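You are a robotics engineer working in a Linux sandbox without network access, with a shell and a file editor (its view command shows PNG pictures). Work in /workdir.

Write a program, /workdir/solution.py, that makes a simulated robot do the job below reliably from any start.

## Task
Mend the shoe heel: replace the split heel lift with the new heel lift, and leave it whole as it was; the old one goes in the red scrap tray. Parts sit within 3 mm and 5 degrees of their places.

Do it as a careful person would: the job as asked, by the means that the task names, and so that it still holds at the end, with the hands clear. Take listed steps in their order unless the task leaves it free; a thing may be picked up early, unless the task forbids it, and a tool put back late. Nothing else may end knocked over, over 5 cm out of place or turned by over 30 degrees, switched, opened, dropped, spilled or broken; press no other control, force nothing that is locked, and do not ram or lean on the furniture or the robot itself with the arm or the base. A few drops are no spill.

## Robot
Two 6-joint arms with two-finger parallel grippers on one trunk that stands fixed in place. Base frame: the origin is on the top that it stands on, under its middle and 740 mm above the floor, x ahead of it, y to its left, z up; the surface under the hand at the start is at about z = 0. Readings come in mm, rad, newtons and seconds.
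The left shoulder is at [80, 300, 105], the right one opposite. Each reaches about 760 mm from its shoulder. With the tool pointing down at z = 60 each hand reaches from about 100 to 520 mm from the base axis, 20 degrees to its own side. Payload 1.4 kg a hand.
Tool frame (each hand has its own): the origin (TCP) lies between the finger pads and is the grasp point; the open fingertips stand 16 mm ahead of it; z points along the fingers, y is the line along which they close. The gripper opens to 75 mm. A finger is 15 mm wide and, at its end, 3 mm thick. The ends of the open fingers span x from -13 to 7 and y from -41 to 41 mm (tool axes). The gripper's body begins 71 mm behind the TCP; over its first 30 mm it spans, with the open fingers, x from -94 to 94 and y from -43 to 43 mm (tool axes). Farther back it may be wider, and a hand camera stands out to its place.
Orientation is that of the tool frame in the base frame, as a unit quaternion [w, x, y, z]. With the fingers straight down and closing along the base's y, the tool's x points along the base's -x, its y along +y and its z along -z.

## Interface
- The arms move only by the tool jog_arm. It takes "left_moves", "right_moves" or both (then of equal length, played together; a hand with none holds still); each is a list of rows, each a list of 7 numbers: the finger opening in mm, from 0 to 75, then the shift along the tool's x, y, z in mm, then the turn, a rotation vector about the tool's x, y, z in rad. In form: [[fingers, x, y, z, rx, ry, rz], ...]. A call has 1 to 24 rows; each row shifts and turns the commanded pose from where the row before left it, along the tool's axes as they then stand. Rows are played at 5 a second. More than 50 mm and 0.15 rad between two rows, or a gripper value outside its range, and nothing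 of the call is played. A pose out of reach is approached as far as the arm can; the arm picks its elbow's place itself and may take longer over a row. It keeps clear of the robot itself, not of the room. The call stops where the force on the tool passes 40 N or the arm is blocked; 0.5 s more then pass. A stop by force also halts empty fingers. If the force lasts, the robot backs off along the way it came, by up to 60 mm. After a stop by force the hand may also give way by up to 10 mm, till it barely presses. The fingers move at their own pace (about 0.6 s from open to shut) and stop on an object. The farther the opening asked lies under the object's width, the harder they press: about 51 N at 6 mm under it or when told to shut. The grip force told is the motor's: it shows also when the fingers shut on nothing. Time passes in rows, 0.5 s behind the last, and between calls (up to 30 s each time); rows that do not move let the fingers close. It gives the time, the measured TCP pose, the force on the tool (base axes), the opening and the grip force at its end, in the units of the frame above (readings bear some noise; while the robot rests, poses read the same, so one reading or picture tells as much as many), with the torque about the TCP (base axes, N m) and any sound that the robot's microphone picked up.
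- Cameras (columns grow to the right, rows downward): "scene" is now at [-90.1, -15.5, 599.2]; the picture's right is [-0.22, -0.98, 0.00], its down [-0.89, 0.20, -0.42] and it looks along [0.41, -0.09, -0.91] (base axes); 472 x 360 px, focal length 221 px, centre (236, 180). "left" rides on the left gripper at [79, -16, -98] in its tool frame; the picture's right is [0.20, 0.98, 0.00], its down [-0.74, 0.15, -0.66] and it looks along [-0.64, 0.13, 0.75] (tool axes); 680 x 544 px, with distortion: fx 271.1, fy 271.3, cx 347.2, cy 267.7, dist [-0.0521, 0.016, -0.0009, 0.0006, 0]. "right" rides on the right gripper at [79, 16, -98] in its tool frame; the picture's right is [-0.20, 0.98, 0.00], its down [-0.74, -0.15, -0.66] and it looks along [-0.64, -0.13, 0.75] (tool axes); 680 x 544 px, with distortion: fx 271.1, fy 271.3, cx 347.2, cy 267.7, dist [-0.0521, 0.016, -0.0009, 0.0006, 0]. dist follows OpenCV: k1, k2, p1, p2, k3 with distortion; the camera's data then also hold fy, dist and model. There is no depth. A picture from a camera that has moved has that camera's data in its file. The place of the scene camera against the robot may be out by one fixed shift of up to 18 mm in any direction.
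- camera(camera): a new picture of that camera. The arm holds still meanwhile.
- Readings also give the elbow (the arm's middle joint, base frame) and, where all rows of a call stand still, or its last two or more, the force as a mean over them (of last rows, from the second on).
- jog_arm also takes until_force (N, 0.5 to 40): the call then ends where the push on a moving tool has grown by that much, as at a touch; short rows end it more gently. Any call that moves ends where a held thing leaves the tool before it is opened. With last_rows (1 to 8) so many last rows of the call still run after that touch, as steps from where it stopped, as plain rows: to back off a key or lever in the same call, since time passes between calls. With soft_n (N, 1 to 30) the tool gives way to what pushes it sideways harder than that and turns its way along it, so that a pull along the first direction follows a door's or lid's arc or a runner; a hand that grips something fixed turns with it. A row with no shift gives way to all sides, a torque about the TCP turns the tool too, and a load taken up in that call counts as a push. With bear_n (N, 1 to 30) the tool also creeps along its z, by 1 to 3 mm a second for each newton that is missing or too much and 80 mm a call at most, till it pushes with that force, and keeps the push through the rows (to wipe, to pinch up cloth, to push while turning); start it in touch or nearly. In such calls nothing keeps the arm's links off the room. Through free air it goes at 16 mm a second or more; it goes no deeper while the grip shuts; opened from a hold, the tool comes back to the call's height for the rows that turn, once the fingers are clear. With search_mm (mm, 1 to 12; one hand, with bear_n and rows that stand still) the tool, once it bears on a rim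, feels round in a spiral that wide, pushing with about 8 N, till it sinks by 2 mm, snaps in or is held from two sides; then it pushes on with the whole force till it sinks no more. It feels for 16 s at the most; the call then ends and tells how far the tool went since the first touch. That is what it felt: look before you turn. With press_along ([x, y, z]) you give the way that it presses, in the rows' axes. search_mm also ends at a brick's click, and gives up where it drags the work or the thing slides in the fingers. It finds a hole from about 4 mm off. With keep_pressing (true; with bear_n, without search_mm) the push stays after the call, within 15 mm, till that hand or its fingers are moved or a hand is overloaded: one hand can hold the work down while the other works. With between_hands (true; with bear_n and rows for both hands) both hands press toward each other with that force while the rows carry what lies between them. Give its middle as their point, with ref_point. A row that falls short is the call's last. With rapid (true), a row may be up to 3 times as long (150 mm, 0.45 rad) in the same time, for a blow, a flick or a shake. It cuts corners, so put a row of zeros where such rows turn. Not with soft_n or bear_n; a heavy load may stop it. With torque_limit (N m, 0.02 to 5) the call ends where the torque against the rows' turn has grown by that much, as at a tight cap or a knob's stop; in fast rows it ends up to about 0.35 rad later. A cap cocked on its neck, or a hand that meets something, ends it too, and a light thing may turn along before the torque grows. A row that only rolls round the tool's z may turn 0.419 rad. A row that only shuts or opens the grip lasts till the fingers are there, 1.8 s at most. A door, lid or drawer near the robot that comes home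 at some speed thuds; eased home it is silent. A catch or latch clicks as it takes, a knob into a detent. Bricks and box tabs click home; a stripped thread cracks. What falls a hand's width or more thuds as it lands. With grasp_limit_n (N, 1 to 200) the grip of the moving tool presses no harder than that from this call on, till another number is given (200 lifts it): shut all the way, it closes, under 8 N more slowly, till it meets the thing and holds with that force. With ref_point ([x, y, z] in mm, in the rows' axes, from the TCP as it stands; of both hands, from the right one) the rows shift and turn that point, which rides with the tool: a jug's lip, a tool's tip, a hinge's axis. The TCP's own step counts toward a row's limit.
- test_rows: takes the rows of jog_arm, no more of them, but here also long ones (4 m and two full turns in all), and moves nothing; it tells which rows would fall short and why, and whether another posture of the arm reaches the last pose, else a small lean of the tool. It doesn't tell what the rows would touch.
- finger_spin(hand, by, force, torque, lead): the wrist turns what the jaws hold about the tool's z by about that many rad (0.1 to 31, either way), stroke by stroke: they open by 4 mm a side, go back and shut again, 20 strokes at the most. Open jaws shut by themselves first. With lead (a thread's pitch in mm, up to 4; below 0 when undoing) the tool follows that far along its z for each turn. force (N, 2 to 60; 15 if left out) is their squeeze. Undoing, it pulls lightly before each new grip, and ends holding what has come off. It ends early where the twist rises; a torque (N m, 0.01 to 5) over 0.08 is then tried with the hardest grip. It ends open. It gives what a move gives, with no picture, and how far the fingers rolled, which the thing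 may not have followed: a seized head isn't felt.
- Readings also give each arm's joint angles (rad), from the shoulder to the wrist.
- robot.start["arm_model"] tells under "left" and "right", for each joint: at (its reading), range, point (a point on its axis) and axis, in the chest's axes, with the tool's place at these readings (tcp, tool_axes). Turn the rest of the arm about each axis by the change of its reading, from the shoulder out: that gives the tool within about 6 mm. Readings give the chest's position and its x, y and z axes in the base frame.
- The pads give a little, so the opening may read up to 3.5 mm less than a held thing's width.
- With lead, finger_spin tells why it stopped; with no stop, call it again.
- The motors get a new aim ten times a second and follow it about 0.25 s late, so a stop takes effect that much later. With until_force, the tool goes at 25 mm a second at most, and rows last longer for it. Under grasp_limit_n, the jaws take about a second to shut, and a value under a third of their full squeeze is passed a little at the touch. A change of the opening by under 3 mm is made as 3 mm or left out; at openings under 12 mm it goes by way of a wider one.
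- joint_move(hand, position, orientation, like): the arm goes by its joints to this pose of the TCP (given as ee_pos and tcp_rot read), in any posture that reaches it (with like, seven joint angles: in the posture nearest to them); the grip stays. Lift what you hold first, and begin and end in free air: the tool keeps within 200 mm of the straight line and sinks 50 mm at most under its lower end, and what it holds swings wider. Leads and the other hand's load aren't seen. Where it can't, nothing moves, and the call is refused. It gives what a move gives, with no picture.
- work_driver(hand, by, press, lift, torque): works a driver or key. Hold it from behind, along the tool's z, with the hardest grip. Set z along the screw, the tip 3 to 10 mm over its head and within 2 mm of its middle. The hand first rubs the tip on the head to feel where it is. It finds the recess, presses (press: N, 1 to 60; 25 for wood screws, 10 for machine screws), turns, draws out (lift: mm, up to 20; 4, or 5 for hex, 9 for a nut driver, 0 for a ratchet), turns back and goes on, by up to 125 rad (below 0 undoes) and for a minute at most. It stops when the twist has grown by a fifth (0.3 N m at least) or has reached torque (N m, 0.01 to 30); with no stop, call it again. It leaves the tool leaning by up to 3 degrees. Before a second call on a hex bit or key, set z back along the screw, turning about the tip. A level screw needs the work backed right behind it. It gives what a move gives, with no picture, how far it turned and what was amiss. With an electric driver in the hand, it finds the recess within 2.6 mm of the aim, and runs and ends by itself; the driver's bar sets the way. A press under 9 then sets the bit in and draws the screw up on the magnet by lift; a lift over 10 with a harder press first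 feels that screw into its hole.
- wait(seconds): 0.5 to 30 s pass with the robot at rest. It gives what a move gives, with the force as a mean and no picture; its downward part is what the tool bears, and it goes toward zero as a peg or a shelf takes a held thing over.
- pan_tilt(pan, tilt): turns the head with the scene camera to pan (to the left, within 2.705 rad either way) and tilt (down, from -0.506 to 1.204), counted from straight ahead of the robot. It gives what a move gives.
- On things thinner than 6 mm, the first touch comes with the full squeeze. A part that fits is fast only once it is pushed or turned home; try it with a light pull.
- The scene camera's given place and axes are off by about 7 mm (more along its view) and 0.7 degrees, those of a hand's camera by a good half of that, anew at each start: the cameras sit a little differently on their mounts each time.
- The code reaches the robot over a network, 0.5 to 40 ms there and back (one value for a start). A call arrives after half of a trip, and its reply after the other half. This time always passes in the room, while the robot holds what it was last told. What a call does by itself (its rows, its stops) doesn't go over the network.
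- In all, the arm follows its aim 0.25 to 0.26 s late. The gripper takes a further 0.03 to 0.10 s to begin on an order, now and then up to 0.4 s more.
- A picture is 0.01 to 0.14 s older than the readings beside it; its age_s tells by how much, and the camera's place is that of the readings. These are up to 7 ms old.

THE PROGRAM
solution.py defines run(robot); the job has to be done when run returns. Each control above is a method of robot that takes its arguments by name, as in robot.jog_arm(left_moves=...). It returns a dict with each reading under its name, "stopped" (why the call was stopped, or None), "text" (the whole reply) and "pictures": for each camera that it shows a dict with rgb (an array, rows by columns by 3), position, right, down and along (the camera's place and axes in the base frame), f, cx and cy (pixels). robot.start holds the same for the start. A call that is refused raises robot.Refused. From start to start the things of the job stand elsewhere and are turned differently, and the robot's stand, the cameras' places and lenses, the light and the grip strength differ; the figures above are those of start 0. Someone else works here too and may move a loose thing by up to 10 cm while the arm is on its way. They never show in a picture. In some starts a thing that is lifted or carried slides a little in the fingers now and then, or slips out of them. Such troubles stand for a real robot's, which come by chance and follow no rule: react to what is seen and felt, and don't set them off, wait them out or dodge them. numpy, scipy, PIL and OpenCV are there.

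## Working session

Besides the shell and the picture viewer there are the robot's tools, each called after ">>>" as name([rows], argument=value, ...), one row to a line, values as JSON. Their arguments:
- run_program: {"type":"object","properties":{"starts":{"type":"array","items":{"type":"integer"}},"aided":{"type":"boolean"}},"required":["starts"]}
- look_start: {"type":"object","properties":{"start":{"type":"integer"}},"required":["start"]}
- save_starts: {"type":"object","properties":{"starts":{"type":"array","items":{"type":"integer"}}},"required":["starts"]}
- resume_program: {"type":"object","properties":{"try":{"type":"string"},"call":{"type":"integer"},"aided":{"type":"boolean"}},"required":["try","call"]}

Start 0 reads:
time: 0.0
left_ee_pos: [399.0, 291.8, 115.5]
left_tcp_rot: [0.001, -0.003, 1.0, -0.01]
left_ft_force: [-0.4, 0.2, 0.2]
left_ft_torque: [-0.02, 0.01, -0.03]
left_opening: 74.9
left_grasp_force: 0.0
left_joint angles: [0.012, 0.433, 0.0, 1.333, 1.374, 1.552, 0.017]
left_elbow: [191.0, 297.9, 345.0]
right_ee_pos: [399.3, -292.4, 122.3]
right_tcp_rot: [-0.004, 0.004, 1.0, 0.011]
right_ft_force: [-0.3, -0.2, 0.1]
right_ft_torque: [0.01, 0.01, -0.03]
right_opening: 74.9
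right_grasp_force: 0.1
right_joint angles: [0.009, 0.447, 0.0, 1.29, 1.415, 1.548, 0.019]
right_elbow: [194.0, -298.9, 343.1]
chest position: [-0.1, 0.2, 105.0]
chest axes: [[1.0, 0.0, 0.0], [0.0, 1.0, 0.0], [0.0, 0.0, 1.0]]
head pan, tilt: [-0.218, 1.136]
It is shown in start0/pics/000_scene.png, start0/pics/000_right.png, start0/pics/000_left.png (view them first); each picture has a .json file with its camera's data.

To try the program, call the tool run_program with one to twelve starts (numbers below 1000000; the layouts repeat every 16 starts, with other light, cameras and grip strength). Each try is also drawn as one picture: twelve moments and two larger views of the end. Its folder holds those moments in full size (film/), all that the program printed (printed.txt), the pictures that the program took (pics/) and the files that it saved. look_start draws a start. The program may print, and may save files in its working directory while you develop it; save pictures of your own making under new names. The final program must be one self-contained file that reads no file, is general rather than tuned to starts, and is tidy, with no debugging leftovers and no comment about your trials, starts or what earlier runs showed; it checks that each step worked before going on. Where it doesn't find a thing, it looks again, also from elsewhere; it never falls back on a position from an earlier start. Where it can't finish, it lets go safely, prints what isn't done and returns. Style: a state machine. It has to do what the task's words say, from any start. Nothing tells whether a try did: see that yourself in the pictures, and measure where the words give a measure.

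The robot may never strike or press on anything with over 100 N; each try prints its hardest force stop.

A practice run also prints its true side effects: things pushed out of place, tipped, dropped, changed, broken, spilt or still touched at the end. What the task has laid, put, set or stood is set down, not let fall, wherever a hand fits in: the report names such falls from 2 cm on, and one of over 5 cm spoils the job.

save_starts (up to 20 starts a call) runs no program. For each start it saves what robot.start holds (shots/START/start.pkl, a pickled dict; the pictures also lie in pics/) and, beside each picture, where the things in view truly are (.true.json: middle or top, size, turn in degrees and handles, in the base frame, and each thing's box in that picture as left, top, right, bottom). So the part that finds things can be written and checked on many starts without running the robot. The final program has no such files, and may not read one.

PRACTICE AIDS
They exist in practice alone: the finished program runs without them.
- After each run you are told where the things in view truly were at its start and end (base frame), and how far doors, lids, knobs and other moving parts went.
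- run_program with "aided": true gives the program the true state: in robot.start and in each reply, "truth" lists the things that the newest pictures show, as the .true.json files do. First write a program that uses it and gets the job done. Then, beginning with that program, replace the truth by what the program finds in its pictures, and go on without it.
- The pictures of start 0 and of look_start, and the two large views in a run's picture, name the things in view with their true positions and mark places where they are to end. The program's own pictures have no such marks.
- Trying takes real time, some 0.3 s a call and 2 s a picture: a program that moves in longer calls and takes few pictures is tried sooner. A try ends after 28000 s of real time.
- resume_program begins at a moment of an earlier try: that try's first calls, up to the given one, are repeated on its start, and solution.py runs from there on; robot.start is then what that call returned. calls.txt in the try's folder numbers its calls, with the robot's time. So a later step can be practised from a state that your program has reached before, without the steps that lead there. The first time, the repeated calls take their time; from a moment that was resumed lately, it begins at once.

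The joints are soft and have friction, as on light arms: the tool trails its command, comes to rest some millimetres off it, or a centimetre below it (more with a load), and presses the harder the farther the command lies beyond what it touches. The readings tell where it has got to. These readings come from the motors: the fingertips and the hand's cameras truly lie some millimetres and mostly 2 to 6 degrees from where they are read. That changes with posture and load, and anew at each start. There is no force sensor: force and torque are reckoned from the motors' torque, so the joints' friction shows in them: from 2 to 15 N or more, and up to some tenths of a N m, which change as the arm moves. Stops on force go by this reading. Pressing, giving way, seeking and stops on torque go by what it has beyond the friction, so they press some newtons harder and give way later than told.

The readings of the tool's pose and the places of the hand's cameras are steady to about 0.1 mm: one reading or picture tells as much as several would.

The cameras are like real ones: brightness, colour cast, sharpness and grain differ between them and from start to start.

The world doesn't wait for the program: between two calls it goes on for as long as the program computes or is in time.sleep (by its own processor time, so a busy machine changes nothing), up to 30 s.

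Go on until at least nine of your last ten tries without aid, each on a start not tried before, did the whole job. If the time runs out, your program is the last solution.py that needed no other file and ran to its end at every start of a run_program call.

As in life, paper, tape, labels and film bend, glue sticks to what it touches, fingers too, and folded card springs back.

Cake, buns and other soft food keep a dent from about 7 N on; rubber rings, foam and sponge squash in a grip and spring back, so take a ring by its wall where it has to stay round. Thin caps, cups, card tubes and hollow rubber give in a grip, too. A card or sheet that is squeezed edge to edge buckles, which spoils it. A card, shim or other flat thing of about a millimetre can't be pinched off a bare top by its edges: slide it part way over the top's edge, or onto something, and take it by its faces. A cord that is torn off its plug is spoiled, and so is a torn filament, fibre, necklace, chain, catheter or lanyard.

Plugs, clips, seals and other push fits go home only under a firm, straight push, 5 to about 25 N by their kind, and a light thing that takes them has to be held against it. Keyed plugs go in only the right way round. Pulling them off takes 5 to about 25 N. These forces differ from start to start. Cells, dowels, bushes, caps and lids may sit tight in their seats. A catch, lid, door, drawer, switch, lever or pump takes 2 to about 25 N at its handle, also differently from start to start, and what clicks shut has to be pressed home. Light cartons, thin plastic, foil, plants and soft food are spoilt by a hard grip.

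```bash
cd /workdir; ls -laR . | head -50; cat start0/pics/*.json; nproc; python3 -V; pip list 2>/dev/null
```

```text
.:
total 16
drwxr-xr-x  4 agent agent 4096 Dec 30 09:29 .
drwxr-xr-x 22 root  root  4096 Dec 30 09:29 ..
drwxr-xr-x  2 agent agent 4096 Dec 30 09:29 pics
drwxr-xr-x  3 agent agent 4096 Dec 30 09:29 start0

./pics:
total 8
drwxr-xr-x 2 agent agent 4096 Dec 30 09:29 .
drwxr-xr-x 4 agent agent 4096 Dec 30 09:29 ..

./start0:
total 12
drwxr-xr-x 3 agent agent 4096 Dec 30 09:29 .
drwxr-xr-x 4 agent agent 4096 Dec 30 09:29 ..
drwxr-xr-x 2 agent agent 4096 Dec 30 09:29 pics

./start0/pics:
total 1196
drwxr-xr-x 2 agent agent   4096 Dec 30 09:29 .
drwxr-xr-x 3 agent agent   4096 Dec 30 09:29 ..
-rw-r--r-- 1 agent agent    272 Jan  1  1970 000_left.json
-rw-r--r-- 1 agent agent 490516 Jan  1  1970 000_left.png
-rw-r--r-- 1 agent agent    275 Jan  1  1970 000_right.json
-rw-r--r-- 1 agent agent 395443 Jan  1  1970 000_right.png
-rw-r--r-- 1 agent agent    195 Jan  1  1970 000_scene.json
-rw-r--r-- 1 agent agent 314240 Jan  1  1970 000_scene.png
{"position": [319.5, 277.0, 213.6], "right": [-0.209, 0.9778, -0.019], "down": [0.7377, 0.1702, 0.6533], "along": [0.6421, 0.1226, -0.7568], "f": 271.1, "cx": 347.2, "cy": 267.7, "fy": 271.3, "dist": [-0.0521, 0.016, -0.0009, 0.0006, 0], "model": "radial", "age_s": 0.031}{"position": [321.7, -277.3, 221.6], "right": [0.2111, 0.9772, 0.0197], "down": [0.7438, -0.1737, 0.6454], "along": [0.6341, -0.1216, -0.7636], "f": 271.1, "cx": 347.2, "cy": 267.7, "fy": 271.3, "dist": [-0.0521, 0.016, -0.0009, 0.0006, 0], "model": "radial", "age_s": 0.038}{"position": [-90.1, -15.5, 599.2], "right": [-0.2164, -0.9763, 0.0], "down": [-0.8857, 0.1963, -0.4206], "along": [0.4107, -0.091, -0.9072], "f": 221.0, "cx": 236.0, "cy": 180.0, "age_s":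 0.035}2
Python 3.13.15
```

View /workdir/start0/pics/000_scene.png

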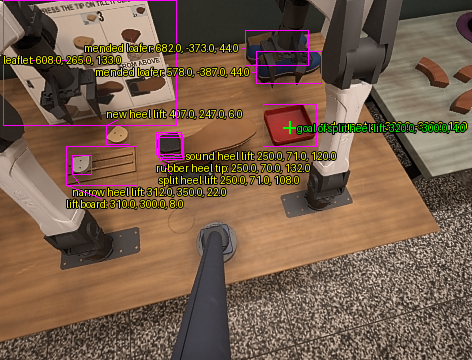

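View /workdir/start0/pics/000_right.png

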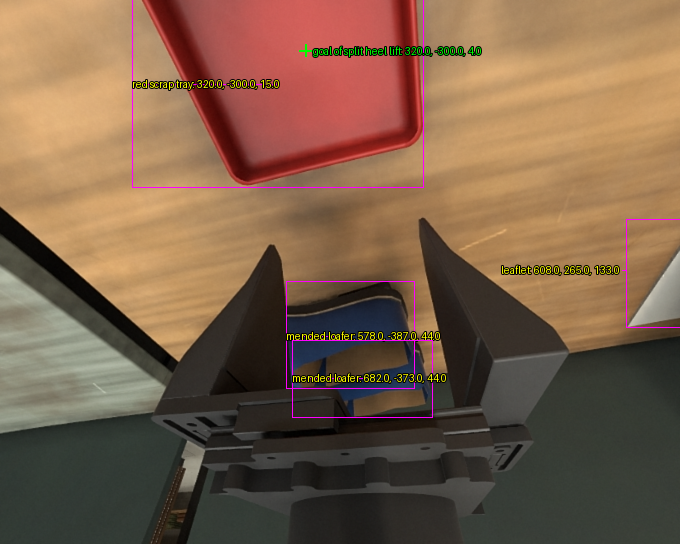

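View /workdir/start0/pics/000_left.png

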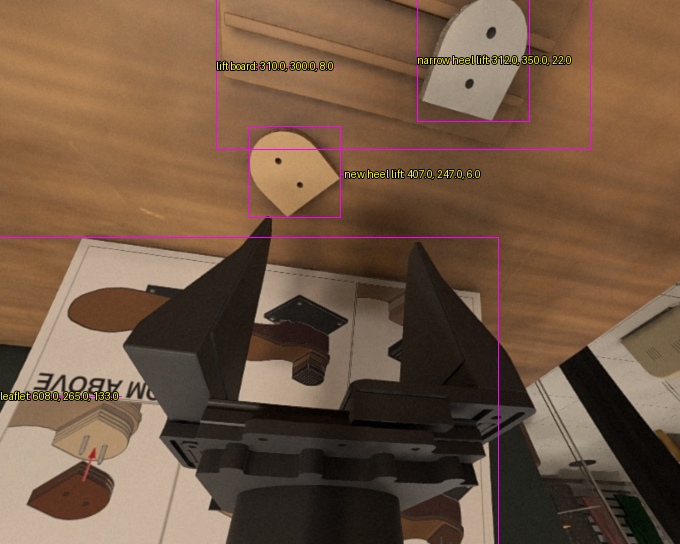

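>>> save_starts(starts=[0,1,2,3,4,5,6,7,8,9,10,11,12,13,14,15])

```text
shots/0: start.pkl, pics/000_scene.true.json, pics/000_right.true.json, pics/000_left.true.json
shots/1: start.pkl, pics/000_scene.true.json, pics/000_right.true.json, pics/000_left.true.json
shots/2: start.pkl, pics/000_scene.true.json, pics/000_right.true.json, pics/000_left.true.json
shots/3: start.pkl, pics/000_scene.true.json, pics/000_right.true.json, pics/000_left.true.json
shots/4: start.pkl, pics/000_scene.true.json, pics/000_right.true.json, pics/000_left.true.json
shots/5: start.pkl, pics/000_scene.true.json, pics/000_right.true.json, pics/000_left.true.json
shots/6: start.pkl, pics/000_scene.true.json, pics/000_right.true.json, pics/000_left.true.json
shots/7: start.pkl, pics/000_scene.true.json, pics/000_right.true.json, pics/000_left.true.json
shots/8: start.pkl, pics/000_scene.true.json, pics/000_right.true.json, pics/000_left.true.json
shots/9: start.pkl, pics/000_scene.true.json, pics/000_right.true.json, pics/000_left.true.json
shots/10: start.pkl, pics/000_scene.true.json, pics/000_right.true.json, pics/000_left.true.json
shots/11: start.pkl, pics/000_scene.true.json, pics/000_right.true.json, pics/000_left.true.json
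shots/12: start.pkl, pics/000_scene.true.json, pics/000_right.true.json, pics/000_left.true.json
shots/13: start.pkl, pics/000_scene.true.json, pics/000_right.true.json, pics/000_left.true.json
shots/14: start.pkl, pics/000_scene.true.json, pics/000_right.true.json, pics/000_left.true.json
shots/15: start.pkl, pics/000_scene.true.json, pics/000_right.true.json, pics/000_left.true.json
```

>>> look_start(start=1)

```text
time: 0.0
left_ee_pos: [388.1, 219.4, 134.7]
left_tcp_rot: [0.003, 0.004, 1.0, -0.01]
left_ft_force: [-0.6, -0.7, 0.0]
left_ft_torque: [0.0, -0.03, 0.04]
left_opening: 75.0
left_grasp_force: 0.1
left_joint angles: [0.206, 0.421, 0.0, 1.274, 1.436, 1.553, 0.197]
left_elbow: [185.0, 273.9, 346.2]
right_ee_pos: [400.6, -293.7, 122.7]
right_tcp_rot: [-0.002, 0.004, 1.0, 0.008]
right_ft_force: [0.0, -0.1, -0.1]
right_ft_torque: [-0.02, -0.04, -0.03]
right_opening: 75.0
right_grasp_force: 0.0
right_joint angles: [0.009, 0.447, 0.0, 1.288, 1.412, 1.555, 0.014]
right_elbow: [194.0, -299.0, 343.0]
chest position: [0.1, 0.1, 104.9]
chest axes: [[1.0, 0.0, 0.0], [0.0, 1.0, 0.0], [0.0, 0.0, 1.0]]
head pan, tilt: [0.202, 0.988]
pictures: runs/002_start1/pics/000_scene.png, runs/002_start1/pics/000_right.png, runs/002_start1/pics/000_left.png
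```

```bash
cd /workdir; ls shots/0 shots/0/pics; cat shots/0/pics/000_scene.true.json; echo; python3 -c "
import pickle
d=pickle.load(open('shots/0/start.pkl','rb'))
for k,v in d.items():
    if k=='pictures':
        for c,p in v.items(): print(c,{a:(b.shape if a=='rgb' else b) for a,b in p.items()})
    else: print(k,repr(v))
"; python3 -c "import cv2,scipy,numpy;print(cv2.__version__,scipy.__version__,numpy.__version__)"; free -g; which gcc g++ cc
```

```text
shots/0:
pics
start.pkl

shots/0/pics:
000_left.json
000_left.png
000_left.true.json
000_right.json
000_right.png
000_right.true.json
000_scene.json
000_scene.png
000_scene.true.json
{"time_s": 0.0, "things": [{"name": "new heel lift", "centre": [407.0, 247.0, 6.0], "size": [58.0, 58.0, 12.0], "yaw": 49.0, "tilt": 0, "foot_top_z": [0.0, 12.0], "box": [106, 125, 129, 144]}, {"name": "sound heel lift", "centre": [250.0, 71.0, 120.0], "size": [57.0, 56.0, 12.0], "yaw": -90.0, "tilt": 0, "foot_top_z": [114.0, 126.0], "box": [158, 134, 182, 157]}, {"name": "rubber heel tip", "centre": [250.0, 70.0, 132.0], "size": [56.0, 54.0, 11.0], "yaw": -90.0, "tilt": 0, "foot_top_z": [127.0, 138.0], "box": [156, 132, 181, 154]}, {"name": "split heel lift", "centre": [250.0, 71.0, 108.0], "size": [58.0, 58.0, 12.0], "yaw": -90.0, "tilt": 0, "foot_top_z": [102.0, 114.0], "box": [159, 137, 183, 159]}, {"name": "red scrap tray", "top": [320.0, -300.0, 4.0], "size": [124.0, 114.0], "yaw": -90.0}, {"name": "red scrap tray", "centre": [320.0, -300.0, 15.0], "size": [140.0, 130.0, 30.0], "yaw": -90.0, "tilt": 0, "foot_top_z": [0.0, 30.0], "box": [263, 104, 316, 146]}, {"name": "narrow heel lift", "centre": [312.0, 350.0, 22.0], "size": [53.0, 48.0, 12.0], "yaw": 0.0, "tilt": 0, "foot_top_z": [16.0, 28.0], "box": [72, 155, 91, 174]}, {"name":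 "lift board", "centre": [310.0, 300.0, 8.0], "size": [200.0, 90.0, 16.0], "yaw": -90.0, "tilt": 0, "foot_top_z": [0.0, 16.0], "box": [66, 146, 137, 185]}, {"name": "leaflet", "centre": [608.0, 265.0, 133.0], "size": [420.0, 193.0, 265.0], "yaw": -88.0, "tilt": 0, "foot_top_z": [0.0, 265.0], "box": [3, 0, 176, 125]}, {"name": "mended loafer", "centre": [578.0, -387.0, 44.0], "size": [265.0, 92.0, 87.0], "yaw": -82.0, "tilt": 0, "foot_top_z": [0.0, 87.0], "box": [256, 51, 321, 83]}, {"name": "mended loafer", "centre": [682.0, -373.0, 44.0], "size": [265.0, 92.0, 87.0], "yaw": -82.0, "tilt": 0, "foot_top_z": [0.0, 87.0], "box": [245, 30, 308, 65]}]}
stopped None
text 'time: 0.0\nleft_ee_pos: [399.0, 291.8, 115.5]\nleft_tcp_rot: [0.001, -0.003, 1.0, -0.01]\nleft_ft_force: [-0.4, 0.2, 0.2]\nleft_ft_torque: [-0.02, 0.01, -0.03]\nleft_opening: 74.9\nleft_grasp_force: 0.0\nleft_joint angles: [0.012, 0.433, 0.0, 1.333, 1.374, 1.552, 0.017]\nleft_elbow: [191.0, 297.9, 345.0]\nright_ee_pos: [399.3, -292.4, 122.3]\nright_tcp_rot: [-0.004, 0.004, 1.0, 0.011]\nright_ft_force: [-0.3, -0.2, 0.1]\nright_ft_torque: [0.01, 0.01, -0.03]\nright_opening: 74.9\nright_grasp_force: 0.1\nright_joint angles: [0.009, 0.447, 0.0, 1.29, 1.415, 1.548, 0.019]\nright_elbow: [194.0, -298.9, 343.1]\nchest position: [-0.1, 0.2, 105.0]\nchest axes: [[1.0, 0.0, 0.0], [0.0, 1.0, 0.0], [0.0, 0.0, 1.0]]\nhead pan, tilt: [-0.218, 1.136]'
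time 0.0
left_ee_pos [399.0, 291.8, 115.5]
left_tcp_rot [0.001, -0.003, 1.0, -0.01]
left_ft_force [-0.4, 0.2, 0.2]
left_ft_torque [-0.02, 0.01, -0.03]
left_opening 74.9
left_grasp_force 0.0
left_joint angles [0.012, 0.433, 0.0, 1.333, 1.374, 1.552, 0.017]
left_elbow [191.0, 297.9, 345.0]
right_ee_pos [399.3, -292.4, 122.3]
right_tcp_rot [-0.004, 0.004, 1.0, 0.011]
right_ft_force [-0.3, -0.2, 0.1]
right_ft_torque [0.01, 0.01, -0.03]
right_opening 74.9
right_grasp_force 0.1
right_joint angles [0.009, 0.447, 0.0, 1.29, 1.415, 1.548, 0.019]
right_elbow [194.0, -298.9, 343.1]
chest position [-0.1, 0.2, 105.0]
chest axes [[1.0, 0.0, 0.0], [0.0, 1.0, 0.0], [0.0, 0.0, 1.0]]
head pan, tilt [-0.218, 1.136]
scene {'position': array([-90.1, -15.5, 599.2]), 'right': array([-0.2164, -0.9763,  0.    ]), 'down': array([-0.8857,  0.1963, -0.4206]), 'along': array([ 0.4107, -0.091 , -0.9072]), 'f': 221.0, 'cx': 236.0, 'cy': 180.0, 'age_s': 0.035, 'rgb': (360, 472, 3)}
right {'position': array([ 321.7, -277.3,  221.6]), 'right': array([0.2111, 0.9772, 0.0197]), 'down': array([ 0.7438, -0.1737,  0.6454]), 'along': array([ 0.6341, -0.1216, -0.7636]), 'f': 271.1, 'cx': 347.2, 'cy': 267.7, 'fy': 271.3, 'dist': array([-0.0521,  0.016 , -0.0009,  0.0006,  0.    ]), 'model': 'radial', 'age_s': 0.038, 'rgb': (544, 680, 3)}
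left {'position': array([319.5, 277. , 213.6]), 'right': array([-0.209 ,  0.9778, -0.019 ]), 'down': array([0.7377, 0.1702, 0.6533]), 'along': array([ 0.6421,  0.1226, -0.7568]), 'f': 271.1, 'cx': 347.2, 'cy': 267.7, 'fy': 271.3, 'dist': array([-0.0521,  0.016 , -0.0009,  0.0006,  0.    ]), 'model': 'radial', 'age_s': 0.031, 'rgb': (544, 680, 3)}
arm_model {'left': {'at': [0.01204, 0.43337, 0.0, 1.33291, 1.3741, 1.55107, 0.01763], 'range': [[-2.58309, 3.01942], [-1.53589, 2.05949], [0.0, 0.0], [0.03491, 3.05433], [-1.53589, 1.53589], [0.03491, 3.10669], [-2.05949, 2.05949]], 'point': [[60.0, 300.0, -40.9], [80.0, 299.7, 0.0], [80.0, 299.7, 0.0], [190.8, 298.4, 239.6], [442.8, 295.4, 250.9], [482.4, 294.9, 176.9], [442.9, 294.7, 141.6]], 'axis': [[0.0, 0.0, -1.0], [0.012, 0.9999, 0.0], [0.0, 0.0, 0.0], [0.012, 0.9999, 0.0], [0.012, 0.9999, 0.0], [0.9999, -0.012, 0.0013], [-0.001, 0.0198, 0.9998]], 'slides': [False, False, False, False, False, False, False], 'tcp': [399.1, 291.9, 10.6], 'tool_axes': [[-1.0, -0.0056, -0.0009], [-0.0056, 0.9998, -0.0198], [0.001, -0.0198, -0.9998]]}, 'right': {'at': [0.0096, 0.44628, 0.0, 1.28927, 1.41476, 1.54863, 0.0185], 'range': [[-2.58309, 3.01942], [-1.53589, 2.05949], [0.0, 0.0], [0.03491, 3.05433], [-1.53589, 1.53589], [0.03491, 3.10669], [-2.05949, 2.05949]], 'point': [[60.0, -300.0, -40.9], [80.0, -299.8, 0.0], [80.0, -299.8, 0.0], [193.9, -298.7, 238.2], [445.4, -296.3, 257.2], [484.3, -295.9, 182.9], [444.5, -295.5, 147.9]], 'axis': [[0.0, 0.0, 1.0], [-0.0096, 1.0, 0.0], [0.0, 0.0, 0.0], [-0.0096, 1.0, 0.0], [-0.0096, 1.0, 0.0], [-0.9999, -0.0096, 0.0087], [-0.0089, 0.022, -0.9997]], 'slides': [False, False, False, False, False, False, False], 'tcp': [399.3, -292.3, 17.4], 'tool_axes': [[-0.9999, 0.0088, 0.0091], [0.009, 0.9997,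 0.022], [-0.0089, 0.022, -0.9997]]}}
4.12.0 1.16.1 2.3.5
               total        used        free      shared  buff/cache   available
Mem:               3           0           3           0           0           3
Swap:              0           0           0which: no gcc in (/usr/local/sbin:/usr/local/bin:/usr/sbin:/usr/bin:/sbin:/bin)
which: no g++ in (/usr/local/sbin:/usr/local/bin:/usr/sbin:/usr/bin:/sbin:/bin)
which: no cc in (/usr/local/sbin:/usr/local/bin:/usr/sbin:/usr/bin:/sbin:/bin)
```

```bash
cd /workdir; mkdir -p tmp; python3 -c "
from PIL import Image
import numpy as np
for k in range(2):
    W=Image.new('RGB',(472*4,360*2))
    for i in range(8):
        W.paste(Image.open(f'shots/{k*8+i}/pics/000_scene.png'),((i%4)*472,(i//4)*360))
    W.save(f'tmp/m{k}.png')
"
```

```text
(no output)
```

View /workdir/tmp/m0.png

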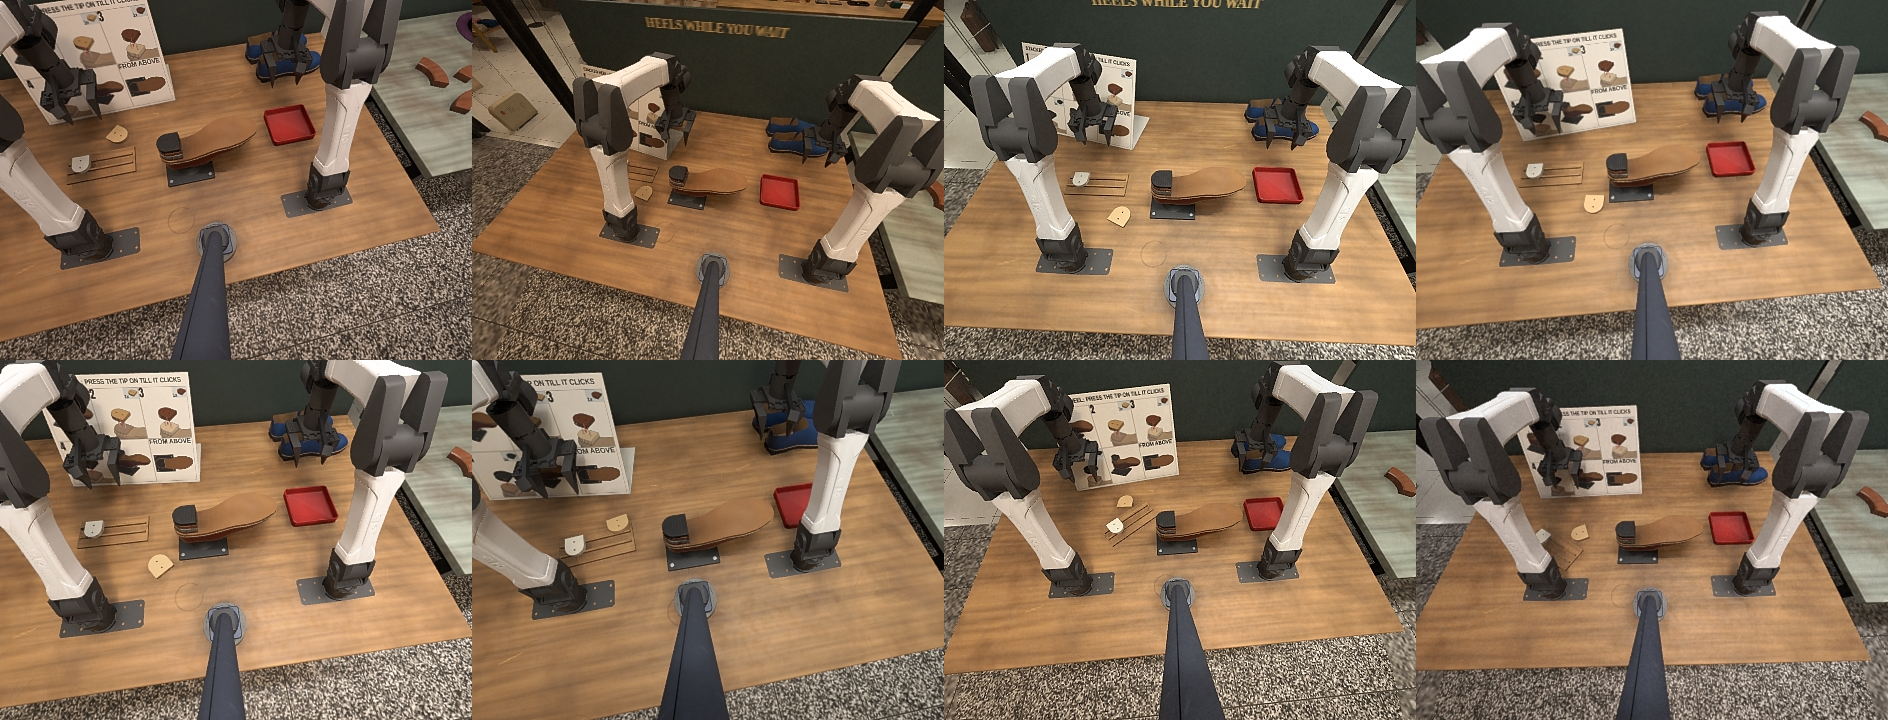

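View /workdir/tmp/m1.png

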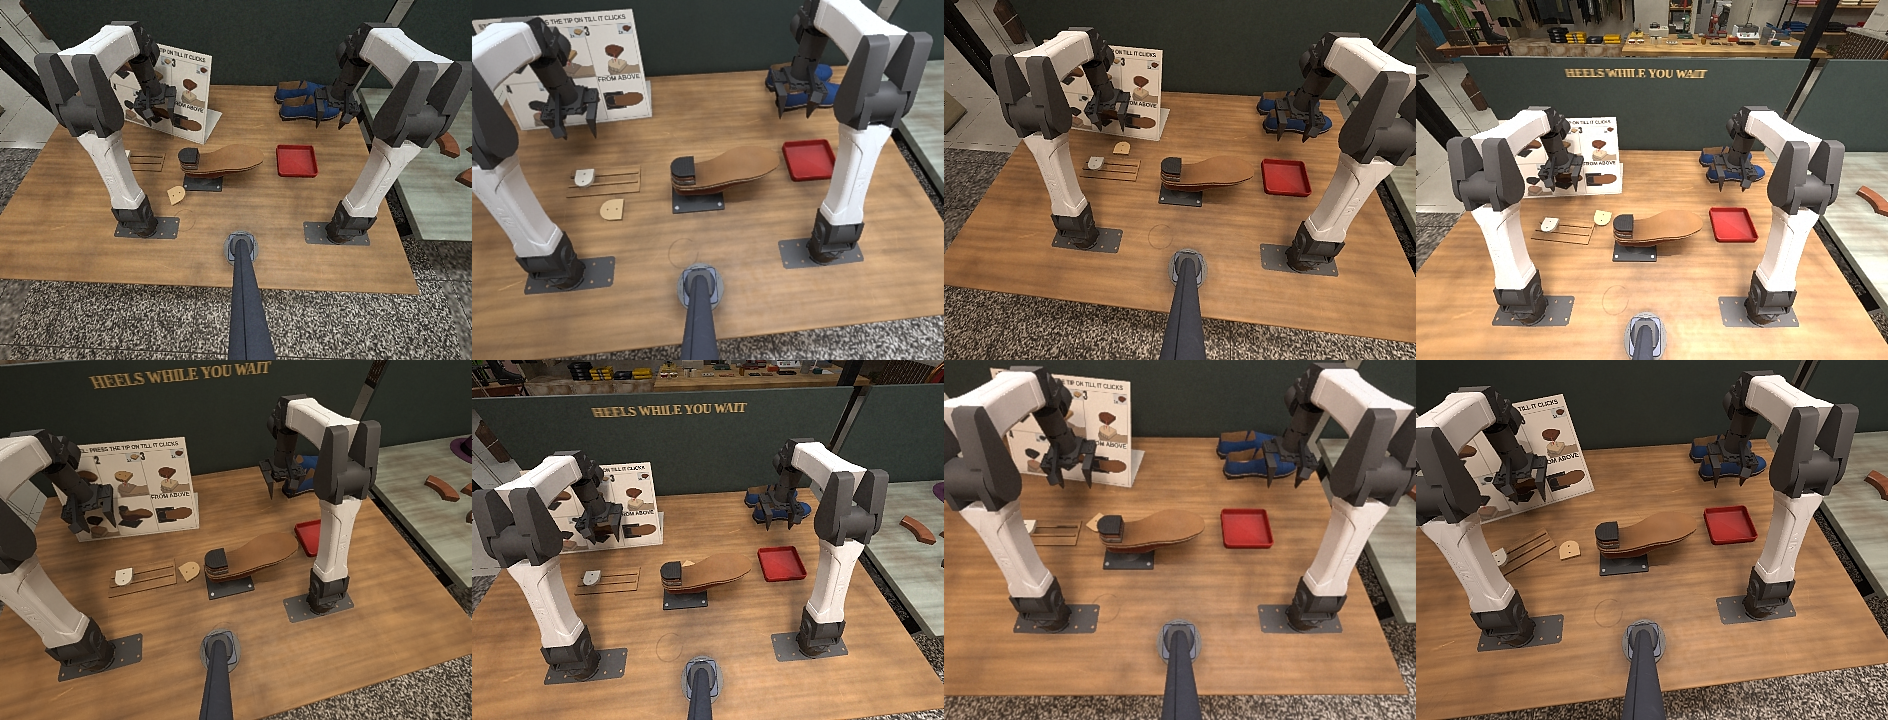

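```bash
cd /workdir; python3 -c "
import json,pickle
T={}
for s in range(16):
    for c in ['scene','left','right']:
        for t in json.load(open(f'shots/{s}/pics/000_{c}.true.json'))['things']:
            if 'centre' in t: T.setdefault(t['name'],{}).setdefault(s,(t['centre'],t['size'],t['yaw'],t['tilt'],t['foot_top_z']))
for n in T:
    print(n)
    for s in T[n]: print('  ',s,T[n][s])
for s in range(16):
    d=pickle.load(open(f'shots/{s}/start.pkl','rb'))
    print(s,d['left_ee_pos'],d['right_ee_pos'],d['head pan, tilt'],d['pictures']['scene']['position'],d['pictures']['scene']['f'],d['pictures']['left']['f'],d['pictures']['left']['rgb'].shape, d['chest position'])
"
```

```text
new heel lift
   0 ([407.0, 247.0, 6.0], [58.0, 58.0, 12.0], 49.0, 0, [0.0, 12.0])
   1 ([216.0, 308.0, 6.0], [58.0, 58.0, 12.0], 168.0, 0, [0.0, 12.0])
   2 ([195.0, 198.0, 6.0], [58.0, 58.0, 12.0], 155.0, 0, [0.0, 12.0])
   3 ([187.0, 155.0, 6.0], [58.0, 58.0, 12.0], -6.0, 0, [0.0, 12.0])
   4 ([184.0, 164.0, 6.0], [58.0, 58.0, 12.0], -144.0, 0, [0.0, 12.0])
   5 ([246.0, 182.0, 16.0], [58.0, 58.0, 12.0], 16.0, 17, [1.0, 31.0])
   6 ([371.0, 175.0, 10.0], [58.0, 58.0, 12.0], 174.0, 7, [-1.0, 20.0])
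   7 ([261.0, 258.0, 6.0], [58.0, 58.0, 12.0], -68.0, 0, [0.0, 12.0])
   8 ([171.0, 220.0, 12.0], [58.0, 58.0, 12.0], 117.0, 11, [0.0, 23.0])
   9 ([215.0, 220.0, 6.0], [58.0, 58.0, 12.0], -91.0, 0, [0.0, 12.0])
   10 ([403.0, 280.0, 6.0], [58.0, 58.0, 12.0], -179.0, 0, [0.0, 12.0])
   11 ([343.0, 168.0, 11.0], [58.0, 58.0, 12.0], -6.0, 9, [0.0, 21.0])
   12 ([248.0, 52.0, 6.0], [58.0, 58.0, 12.0], 112.0, 0, [0.0, 12.0])
   13 ([326.0, 24.0, 12.0], [58.0, 58.0, 12.0], 56.0, 9, [0.0, 25.0])
   14 ([339.0, 242.0, 6.0], [58.0, 58.0, 12.0], 54.0, 0, [0.0, 12.0])
   15 ([286.0, 200.0, 6.0], [58.0, 58.0, 12.0], -168.0, 0, [0.0, 12.0])
sound heel lift
   0 ([250.0, 71.0, 120.0], [57.0, 56.0, 12.0], -90.0, 0, [114.0, 126.0])
   1 ([250.0, 171.0, 120.0], [57.0, 56.0, 12.0], -90.0, 0, [114.0, 126.0])
   2 ([250.0, 71.0, 120.0], [57.0, 56.0, 12.0], -90.0, 0, [114.0, 126.0])
   3 ([250.0, 71.0, 120.0], [57.0, 56.0, 12.0], -90.0, 0, [114.0, 126.0])
   4 ([250.0, 71.0, 120.0], [57.0, 56.0, 12.0], -90.0, 0, [114.0, 126.0])
   5 ([150.0, 21.0, 120.0], [57.0, 56.0, 12.0], -90.0, 0, [114.0, 126.0])
   6 ([200.0, 21.0, 120.0], [57.0, 56.0, 12.0], -90.0, 0, [114.0, 126.0])
   7 ([200.0, 71.0, 120.0], [57.0, 56.0, 12.0], -90.0, 0, [114.0, 126.0])
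   8 ([250.0, 171.0, 120.0], [57.0, 56.0, 12.0], -90.0, 0, [114.0, 126.0])
   9 ([250.0, 21.0, 120.0], [57.0, 56.0, 12.0], -90.0, 0, [114.0, 126.0])
   10 ([250.0, 71.0, 120.0], [57.0, 56.0, 12.0], -90.0, 0, [114.0, 126.0])
   11 ([250.0, 71.0, 120.0], [57.0, 56.0, 12.0], -90.0, 0, [114.0, 126.0])
   12 ([200.0, -29.0, 120.0], [57.0, 56.0, 12.0], -90.0, 0, [114.0, 126.0])
   13 ([250.0, 71.0, 120.0], [57.0, 56.0, 12.0], -90.0, 0, [114.0, 126.0])
   14 ([250.0, 171.0, 120.0], [57.0, 56.0, 12.0], -90.0, 0, [114.0, 126.0])
   15 ([250.0, 71.0, 120.0], [57.0, 56.0, 12.0], -90.0, 0, [114.0, 126.0])
rubber heel tip
   0 ([250.0, 70.0, 132.0], [56.0, 54.0, 11.0], -90.0, 0, [127.0, 138.0])
   1 ([250.0, 170.0, 132.0], [56.0, 54.0, 11.0], -90.0, 0, [127.0, 138.0])
   2 ([250.0, 70.0, 132.0], [56.0, 54.0, 11.0], -90.0, 0, [127.0, 138.0])
   3 ([250.0, 70.0, 132.0], [56.0, 54.0, 11.0], -90.0, 0, [127.0, 138.0])
   4 ([250.0, 70.0, 132.0], [56.0, 54.0, 11.0], -90.0, 0, [127.0, 138.0])
   5 ([150.0, 20.0, 132.0], [56.0, 54.0, 11.0], -90.0, 0, [127.0, 138.0])
   6 ([200.0, 20.0, 132.0], [56.0, 54.0, 11.0], -90.0, 0, [127.0, 138.0])
   7 ([200.0, 70.0, 132.0], [56.0, 54.0, 11.0], -90.0, 0, [127.0, 138.0])
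   8 ([250.0, 170.0, 132.0], [56.0, 54.0, 11.0], -90.0, 0, [127.0, 138.0])
   9 ([250.0, 20.0, 132.0], [56.0, 54.0, 11.0], -90.0, 0, [127.0, 138.0])
   10 ([250.0, 70.0, 132.0], [56.0, 54.0, 11.0], -90.0, 0, [127.0, 138.0])
   11 ([250.0, 70.0, 132.0], [56.0, 54.0, 11.0], -90.0, 0, [127.0, 138.0])
   12 ([200.0, -30.0, 132.0], [56.0, 54.0, 11.0], -90.0, 0, [127.0, 138.0])
   13 ([250.0, 70.0, 132.0], [56.0, 54.0, 11.0], -90.0, 0, [127.0, 138.0])
   14 ([250.0, 170.0, 132.0], [56.0, 54.0, 11.0], -90.0, 0, [127.0, 138.0])
   15 ([250.0, 70.0, 132.0], [56.0, 54.0, 11.0], -90.0, 0, [127.0, 138.0])
split heel lift
   0 ([250.0, 71.0, 108.0], [58.0, 58.0, 12.0], -90.0, 0, [102.0, 114.0])
   1 ([250.0, 171.0, 108.0], [58.0, 58.0, 12.0], -90.0, 0, [102.0, 114.0])
   2 ([250.0, 71.0, 108.0], [58.0, 58.0, 12.0], -90.0, 0, [102.0, 114.0])
   3 ([250.0, 71.0, 108.0], [58.0, 58.0, 12.0], -90.0, 0, [102.0, 114.0])
   4 ([250.0, 71.0, 108.0], [58.0, 58.0, 12.0], -90.0, 0, [102.0, 114.0])
   5 ([150.0, 21.0, 108.0], [58.0, 58.0, 12.0], -90.0, 0, [102.0, 114.0])
   6 ([200.0, 21.0, 108.0], [58.0, 58.0, 12.0], -90.0, 0, [102.0, 114.0])
   7 ([200.0, 71.0, 108.0], [58.0, 58.0, 12.0], -90.0, 0, [102.0, 114.0])
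   8 ([250.0, 171.0, 108.0], [58.0, 58.0, 12.0], -90.0, 0, [102.0, 114.0])
   9 ([250.0, 21.0, 108.0], [58.0, 58.0, 12.0], -90.0, 0, [102.0, 114.0])
   10 ([250.0, 71.0, 108.0], [58.0, 58.0, 12.0], -90.0, 0, [102.0, 114.0])
   11 ([250.0, 71.0, 108.0], [58.0, 58.0, 12.0], -90.0, 0, [102.0, 114.0])
   12 ([200.0, -29.0, 108.0], [58.0, 58.0, 12.0], -90.0, 0, [102.0, 114.0])
   13 ([250.0, 71.0, 108.0], [58.0, 58.0, 12.0], -90.0, 0, [102.0, 114.0])
   14 ([250.0, 171.0, 108.0], [58.0, 58.0, 12.0], -90.0, 0, [102.0, 114.0])
   15 ([250.0, 71.0, 108.0], [58.0, 58.0, 12.0], -90.0, 0, [102.0, 114.0])
red scrap tray
   0 ([320.0, -300.0, 15.0], [140.0, 130.0, 30.0], -90.0, 0, [0.0, 30.0])
   1 ([320.0, -200.0, 15.0], [140.0, 130.0, 30.0], -90.0, 0, [0.0, 30.0])
   2 ([320.0, -300.0, 15.0], [140.0, 130.0, 30.0], -90.0, 0, [0.0, 30.0])
   3 ([320.0, -300.0, 15.0], [140.0, 130.0, 30.0], -90.0, 0, [0.0, 30.0])
   4 ([320.0, -300.0, 15.0], [140.0, 130.0, 30.0], -90.0, 0, [0.0, 30.0])
   5 ([220.0, -350.0, 15.0], [140.0, 130.0, 30.0], -90.0, 0, [0.0, 30.0])
   6 ([270.0, -350.0, 15.0], [140.0, 130.0, 30.0], -90.0, 0, [0.0, 30.0])
   7 ([270.0, -300.0, 15.0], [140.0, 130.0, 30.0], -90.0, 0, [0.0, 30.0])
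   8 ([320.0, -200.0, 15.0], [140.0, 130.0, 30.0], -90.0, 0, [0.0, 30.0])
   9 ([320.0, -350.0, 15.0], [140.0, 130.0, 30.0], -90.0, 0, [0.0, 30.0])
   10 ([320.0, -300.0, 15.0], [140.0, 130.0, 30.0], -90.0, 0, [0.0, 30.0])
   11 ([320.0, -300.0, 15.0], [140.0, 130.0, 30.0], -90.0, 0, [0.0, 30.0])
   12 ([270.0, -400.0, 15.0], [140.0, 130.0, 30.0], -90.0, 0, [0.0, 30.0])
   13 ([320.0, -300.0, 15.0], [140.0, 130.0, 30.0], -90.0, 0, [0.0, 30.0])
   14 ([320.0, -200.0, 15.0], [140.0, 130.0, 30.0], -90.0, 0, [0.0, 30.0])
   15 ([320.0, -300.0, 15.0], [140.0, 130.0, 30.0], -90.0, 0, [0.0, 30.0])
narrow heel lift
   0 ([312.0, 350.0, 22.0], [53.0, 48.0, 12.0], 0.0, 0, [16.0, 28.0])
   1 ([312.0, 450.0, 22.0], [53.0, 48.0, 12.0], 0.0, 0, [16.0, 28.0])
   2 ([312.0, 350.0, 22.0], [53.0, 48.0, 12.0], 0.0, 0, [16.0, 28.0])
   3 ([312.0, 350.0, 22.0], [53.0, 48.0, 12.0], 0.0, 0, [16.0, 28.0])
   4 ([312.0, 350.0, 22.0], [53.0, 48.0, 12.0], 0.0, 0, [16.0, 28.0])
   5 ([196.0, 294.0, 22.0], [53.0, 48.0, 12.0], 6.0, 0, [16.0, 28.0])
   6 ([252.0, 200.0, 22.0], [53.0, 48.0, 12.0], 36.0, 0, [16.0, 28.0])
   7 ([239.0, 384.0, 22.0], [53.0, 48.0, 12.0], -33.0, 0, [16.0, 28.0])
   8 ([312.0, 450.0, 22.0], [53.0, 48.0, 12.0], 0.0, 0, [16.0, 28.0])
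   9 ([312.0, 300.0, 22.0], [53.0, 48.0, 12.0], 0.0, 0, [16.0, 28.0])
   10 ([312.0, 350.0, 22.0], [53.0, 48.0, 12.0], 0.0, 0, [16.0, 28.0])
   11 ([307.0, 344.0, 22.0], [53.0, 48.0, 12.0], -6.0, 0, [16.0, 28.0])
   12 ([262.0, 250.0, 22.0], [53.0, 48.0, 12.0], 0.0, 0, [16.0, 28.0])
   13 ([312.0, 350.0, 22.0], [53.0, 48.0, 12.0], 0.0, 0, [16.0, 28.0])
   14 ([312.0, 450.0, 22.0], [53.0, 48.0, 12.0], 0.0, 0, [16.0, 28.0])
   15 ([264.0, 394.0, 22.0], [53.0, 48.0, 12.0], 32.0, 0, [16.0, 28.0])
lift board
   0 ([310.0, 300.0, 8.0], [200.0, 90.0, 16.0], -90.0, 0, [0.0, 16.0])
   1 ([310.0, 400.0, 8.0], [200.0, 90.0, 16.0], -90.0, 0, [0.0, 16.0])
   2 ([310.0, 300.0, 8.0], [200.0, 90.0, 16.0], -90.0, 0, [0.0, 16.0])
   3 ([310.0, 300.0, 8.0], [200.0, 90.0, 16.0], -90.0, 0, [0.0, 16.0])
   4 ([310.0, 300.0, 8.0], [200.0, 90.0, 16.0], -90.0, 0, [0.0, 16.0])
   5 ([199.0, 245.0, 8.0], [200.0, 90.0, 16.0], -84.0, 0, [0.0, 16.0])
   6 ([281.0, 159.0, 8.0], [200.0, 90.0, 16.0], -54.0, 0, [0.0, 16.0])
   7 ([211.0, 343.0, 8.0], [200.0, 90.0, 16.0], -123.0, 0, [0.0, 16.0])
   8 ([310.0, 400.0, 8.0], [200.0, 90.0, 16.0], -90.0, 0, [0.0, 16.0])
   9 ([310.0, 250.0, 8.0], [200.0, 90.0, 16.0], -90.0, 0, [0.0, 16.0])
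   10 ([310.0, 300.0, 8.0], [200.0, 90.0, 16.0], -90.0, 0, [0.0, 16.0])
   11 ([300.0, 294.0, 8.0], [200.0, 90.0, 16.0], -96.0, 0, [0.0, 16.0])
   12 ([260.0, 200.0, 8.0], [200.0, 90.0, 16.0], -90.0, 0, [0.0, 16.0])
   13 ([310.0, 300.0, 8.0], [200.0, 90.0, 16.0], -90.0, 0, [0.0, 16.0])
   14 ([310.0, 400.0, 8.0], [200.0, 90.0, 16.0], -90.0, 0, [0.0, 16.0])
   15 ([289.0, 351.0, 8.0], [200.0, 90.0, 16.0], -58.0, 0, [0.0, 16.0])
leaflet
   0 ([608.0, 265.0, 133.0], [420.0, 193.0, 265.0], -88.0, 0, [0.0, 265.0])
   1 ([520.0, 474.0, 133.0], [420.0, 193.0, 265.0], -99.0, 0, [0.0, 265.0])
   2 ([607.0, 388.0, 133.0], [420.0, 193.0, 265.0], -104.0, 0, [0.0, 265.0])
   3 ([588.0, 236.0, 133.0], [420.0, 193.0, 265.0], -81.0, 0, [0.0, 265.0])
   4 ([585.0, 238.0, 133.0], [420.0, 193.0, 265.0], -94.0, 0, [0.0, 265.0])
   5 ([475.0, 347.0, 133.0], [420.0, 193.0, 265.0], -96.0, 0, [0.0, 265.0])
   6 ([569.0, 178.0, 133.0], [420.0, 193.0, 265.0], -82.0, 0, [0.0, 265.0])
   7 ([541.0, 242.0, 133.0], [420.0, 193.0, 265.0], -87.0, 0, [0.0, 265.0])
   8 ([551.0, 323.0, 133.0], [420.0, 193.0, 265.0], -109.0, 0, [0.0, 265.0])
   9 ([635.0, 338.0, 133.0], [420.0, 193.0, 265.0], -87.0, 0, [0.0, 265.0])
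   10 ([568.0, 348.0, 133.0], [420.0, 193.0, 265.0], -96.0, 0, [0.0, 265.0])
   11 ([550.0, 328.0, 133.0], [420.0, 193.0, 265.0], -86.0, 0, [0.0, 265.0])
   12 ([526.0, 205.0, 133.0], [420.0, 193.0, 265.0], -95.0, 0, [0.0, 265.0])
   13 ([543.0, 341.0, 133.0], [420.0, 193.0, 265.0], -88.0, 0, [0.0, 265.0])
   14 ([622.0, 354.0, 133.0], [420.0, 193.0, 265.0], -100.0, 0, [0.0, 265.0])
   15 ([554.0, 362.0, 133.0], [420.0, 193.0, 265.0], -73.0, 0, [0.0, 265.0])
mended loafer
   0 ([578.0, -387.0, 44.0], [265.0, 92.0, 87.0], -82.0, 0, [0.0, 87.0])
   1 ([578.0, -287.0, 44.0], [265.0, 92.0, 87.0], -82.0, 0, [0.0, 87.0])
   2 ([578.0, -387.0, 44.0], [265.0, 92.0, 87.0], -82.0, 0, [0.0, 87.0])
   3 ([578.0, -387.0, 44.0], [265.0, 92.0, 87.0], -82.0, 0, [0.0, 87.0])
   4 ([578.0, -387.0, 44.0], [265.0, 92.0, 87.0], -82.0, 0, [0.0, 87.0])
   5 ([478.0, -437.0, 44.0], [265.0, 92.0, 87.0], -82.0, 0, [0.0, 87.0])
   6 ([528.0, -437.0, 44.0], [265.0, 92.0, 87.0], -82.0, 0, [0.0, 87.0])
   7 ([528.0, -387.0, 44.0], [265.0, 92.0, 87.0], -82.0, 0, [0.0, 87.0])
   8 ([578.0, -287.0, 44.0], [265.0, 92.0, 87.0], -82.0, 0, [0.0, 87.0])
   9 ([578.0, -437.0, 44.0], [265.0, 92.0, 87.0], -82.0, 0, [0.0, 87.0])
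   10 ([578.0, -387.0, 44.0], [265.0, 92.0, 87.0], -82.0, 0, [0.0, 87.0])
   11 ([578.0, -387.0, 44.0], [265.0, 92.0, 87.0], -82.0, 0, [0.0, 87.0])
   12 ([528.0, -487.0, 44.0], [265.0, 92.0, 87.0], -82.0, 0, [0.0, 87.0])
   13 ([578.0, -387.0, 44.0], [265.0, 92.0, 87.0], -82.0, 0, [0.0, 87.0])
   14 ([578.0, -287.0, 44.0], [265.0, 92.0, 87.0], -82.0, 0, [0.0, 87.0])
   15 ([578.0, -387.0, 44.0], [265.0, 92.0, 87.0], -82.0, 0, [0.0, 87.0])
0 [399.0, 291.8, 115.5] [399.3, -292.4, 122.3] [-0.218, 1.136] [-90.1 -15.5 599.2] 221.0 271.1 (544, 680, 3) [-0.1, 0.2, 105.0]
1 [388.1, 219.4, 134.7] [400.6, -293.7, 122.7] [0.202, 0.988] [-77.   17.1 610.8] 176.4 271.1 (544, 680, 3) [0.1, 0.1, 104.9]
2 [399.1, 292.2, 115.1] [399.1, -292.6, 122.0] [0.031, 0.974] [-74.1   2.7 611.9] 216.9 271.1 (544, 680, 3) [0.0, -0.0, 105.0]
3 [399.3, 291.9, 116.4] [399.4, -292.5, 123.2] [-0.08, 1.052] [-80.9  -6.3 605.5] 213.2 271.1 (544, 680, 3) [-0.0, 0.1, 104.9]
4 [399.2, 292.3, 115.8] [400.1, -293.4, 123.4] [-0.138, 1.066] [-82.7 -10.8 604.4] 228.6 271.1 (544, 680, 3) [0.1, 0.1, 104.9]
5 [306.8, 292.6, 116.0] [400.8, -293.4, 122.0] [-0.176, 1.131] [-89.1 -12.7 599.5] 231.4 271.1 (544, 680, 3) [-0.1, 0.1, 105.1]
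6 [397.9, 292.8, 114.7] [398.9, -292.6, 122.1] [-0.08, 1.117] [-86.9  -6.  600.5] 186.0 271.1 (544, 680, 3) [-0.3, -0.0, 105.2]
7 [398.5, 291.7, 115.3] [400.3, -293.5, 122.7] [-0.016, 1.068] [-82.2  -1.2 604.2] 183.0 271.1 (544, 680, 3) [0.0, -0.1, 105.0]
8 [399.6, 292.6, 115.9] [399.0, -293.0, 122.7] [0.021, 1.087] [-83.9   1.6 602.8] 185.7 271.1 (544, 680, 3) [0.2, 0.0, 105.2]
9 [399.1, 293.2, 106.7] [400.0, -291.3, 129.0] [-0.099, 1.044] [-80.4  -7.9 606.1] 244.8 271.1 (544, 680, 3) [-0.0, 0.1, 105.0]
10 [399.9, 292.3, 114.9] [398.4, -293.2, 122.5] [0.094, 1.025] [-78.7   7.7 607.7] 205.4 271.1 (544, 680, 3) [-0.0, -0.1, 104.9]
11 [399.0, 293.3, 114.6] [398.6, -292.9, 122.0] [-0.003, 0.803] [-6.130e+01 -4.000e-01  6.278e+02] 196.7 271.1 (544, 680, 3) [0.3, -0.0, 105.1]
12 [400.6, 291.6, 115.2] [400.0, -293.8, 122.4] [-0.227, 0.976] [-76.4 -19.4 611.8] 206.2 271.1 (544, 680, 3) [-0.2, -0.0, 104.9]
13 [400.4, 291.9, 114.9] [400.2, -293.0, 122.3] [-0.093, 0.86] [-65.7  -8.8 622.2] 202.3 271.1 (544, 680, 3) [-0.0, -0.1, 105.0]
14 [400.3, 291.6, 116.1] [399.4, -292.2, 122.9] [0.002, 1.049] [-8.040e+01  2.000e-01  6.057e+02] 236.3 271.1 (544, 680, 3) [0.1, -0.1, 105.0]
15 [400.4, 292.5, 115.8] [400.2, -293.0, 122.7] [-0.099, 1.011] [-77.4  -8.3 609. ] 231.6 271.1 (544, 680, 3) [-0.1, 0.2, 105.1]
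```

```bash
cd /workdir; cat > dev_head.py <<'EOF'
import numpy as np, cv2, pickle
from scipy.spatial.transform import Rotation as Rot
np.set_printoptions(precision=2, suppress=True, linewidth=160)
DOWN=np.array([[-1.,0,0],[0,1,0],[0,0,-1]])
def qR(q): return Rot.from_quat([q[1],q[2],q[3],q[0]]).as_matrix()
def Rq(R):
    q=Rot.from_matrix(R).as_quat(); return [q[3],q[0],q[1],q[2]]
def ori(yaw=0,pitch=0,roll=0):
    return Rot.from_euler('ZYX',[yaw,-pitch,roll],degrees=True).as_matrix()@DOWN
class Arm:
    def __init__(s,robot,hand):
        s.r=robot; s.h=hand; s.last=robot.start; s.p,s.R=s.pose(); s.g=75
    def pose(s): return np.array(s.last[s.h+'_ee_pos']),qR(s.last[s.h+'_tcp_rot'])
    def rows(s,p,R,step=40,astep=.13,g=None):
        p=np.array(p,float); rv=Rot.from_matrix(s.R.T@R).as_rotvec()
        n=int(max(1,np.ceil(np.linalg.norm(p-s.p)/step),np.ceil(np.linalg.norm(rv)/astep)))
        out=[];Rc=s.R
        for i in range(n):
            out.append([s.g if g is None else g,*(Rc.T@(p-s.p)/n),*(rv/n)]); Rc=Rc@Rot.from_rotvec(rv/n).as_matrix()
        return [[float(v) for v in r] for r in out]
    def go(s,p,R=None,step=40,g=None,**kw):
        R=s.R if R is None else R
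        if g is not None: s.g=g
        rows=s.rows(p,R,step)
        for i in range(0,len(rows),24):
            s.last=s.r.jog_arm(**{s.h+'_moves':rows[i:i+24]},**kw)
        s.p=np.array(p,float); s.R=R
        pm,Rm=s.pose()
        print(s.h,'go',s.p,'err',pm-s.p,np.degrees(Rot.from_matrix(Rm@R.T).as_rotvec()),'F',s.last[s.h+'_ft_force'],'open',s.last[s.h+'_opening'],s.last[s.h+'_grasp_force'],s.last['stopped'],'t',s.last['time'],list(s.last.get('pictures',{})))
        return s.last
EOF
cat dev_head.py > solution.py; cat >> solution.py <<'EOF'
def run(robot):
    L=Arm(robot,'left')
    r=L.go([400,290,200],ori(0,0)); print(r['text'])
    L.go([380,270,200],ori(0,25))
    r=robot.camera(camera='left'); print(r['text'])
    L.go([440,270,150],ori(0,15))
    robot.camera(camera='left')
    L.go([440,220,200],ori(0,25))
    robot.camera(camera='left')
    L.go([330,240,220],ori(0,0))
    L.go([250,140,170],ori(-90,0))
    robot.camera(camera='left')
    L.go([250,70,165],ori(-90,0))
    robot.camera(camera='left')
    L.go([250,70,165],ori(-60,0))
    robot.camera(camera='left')
    L.go([250,70,165],ori(0,0))
    robot.camera(camera='left')
    robot.camera(camera='scene')
EOF
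```

```text
(no output)
```

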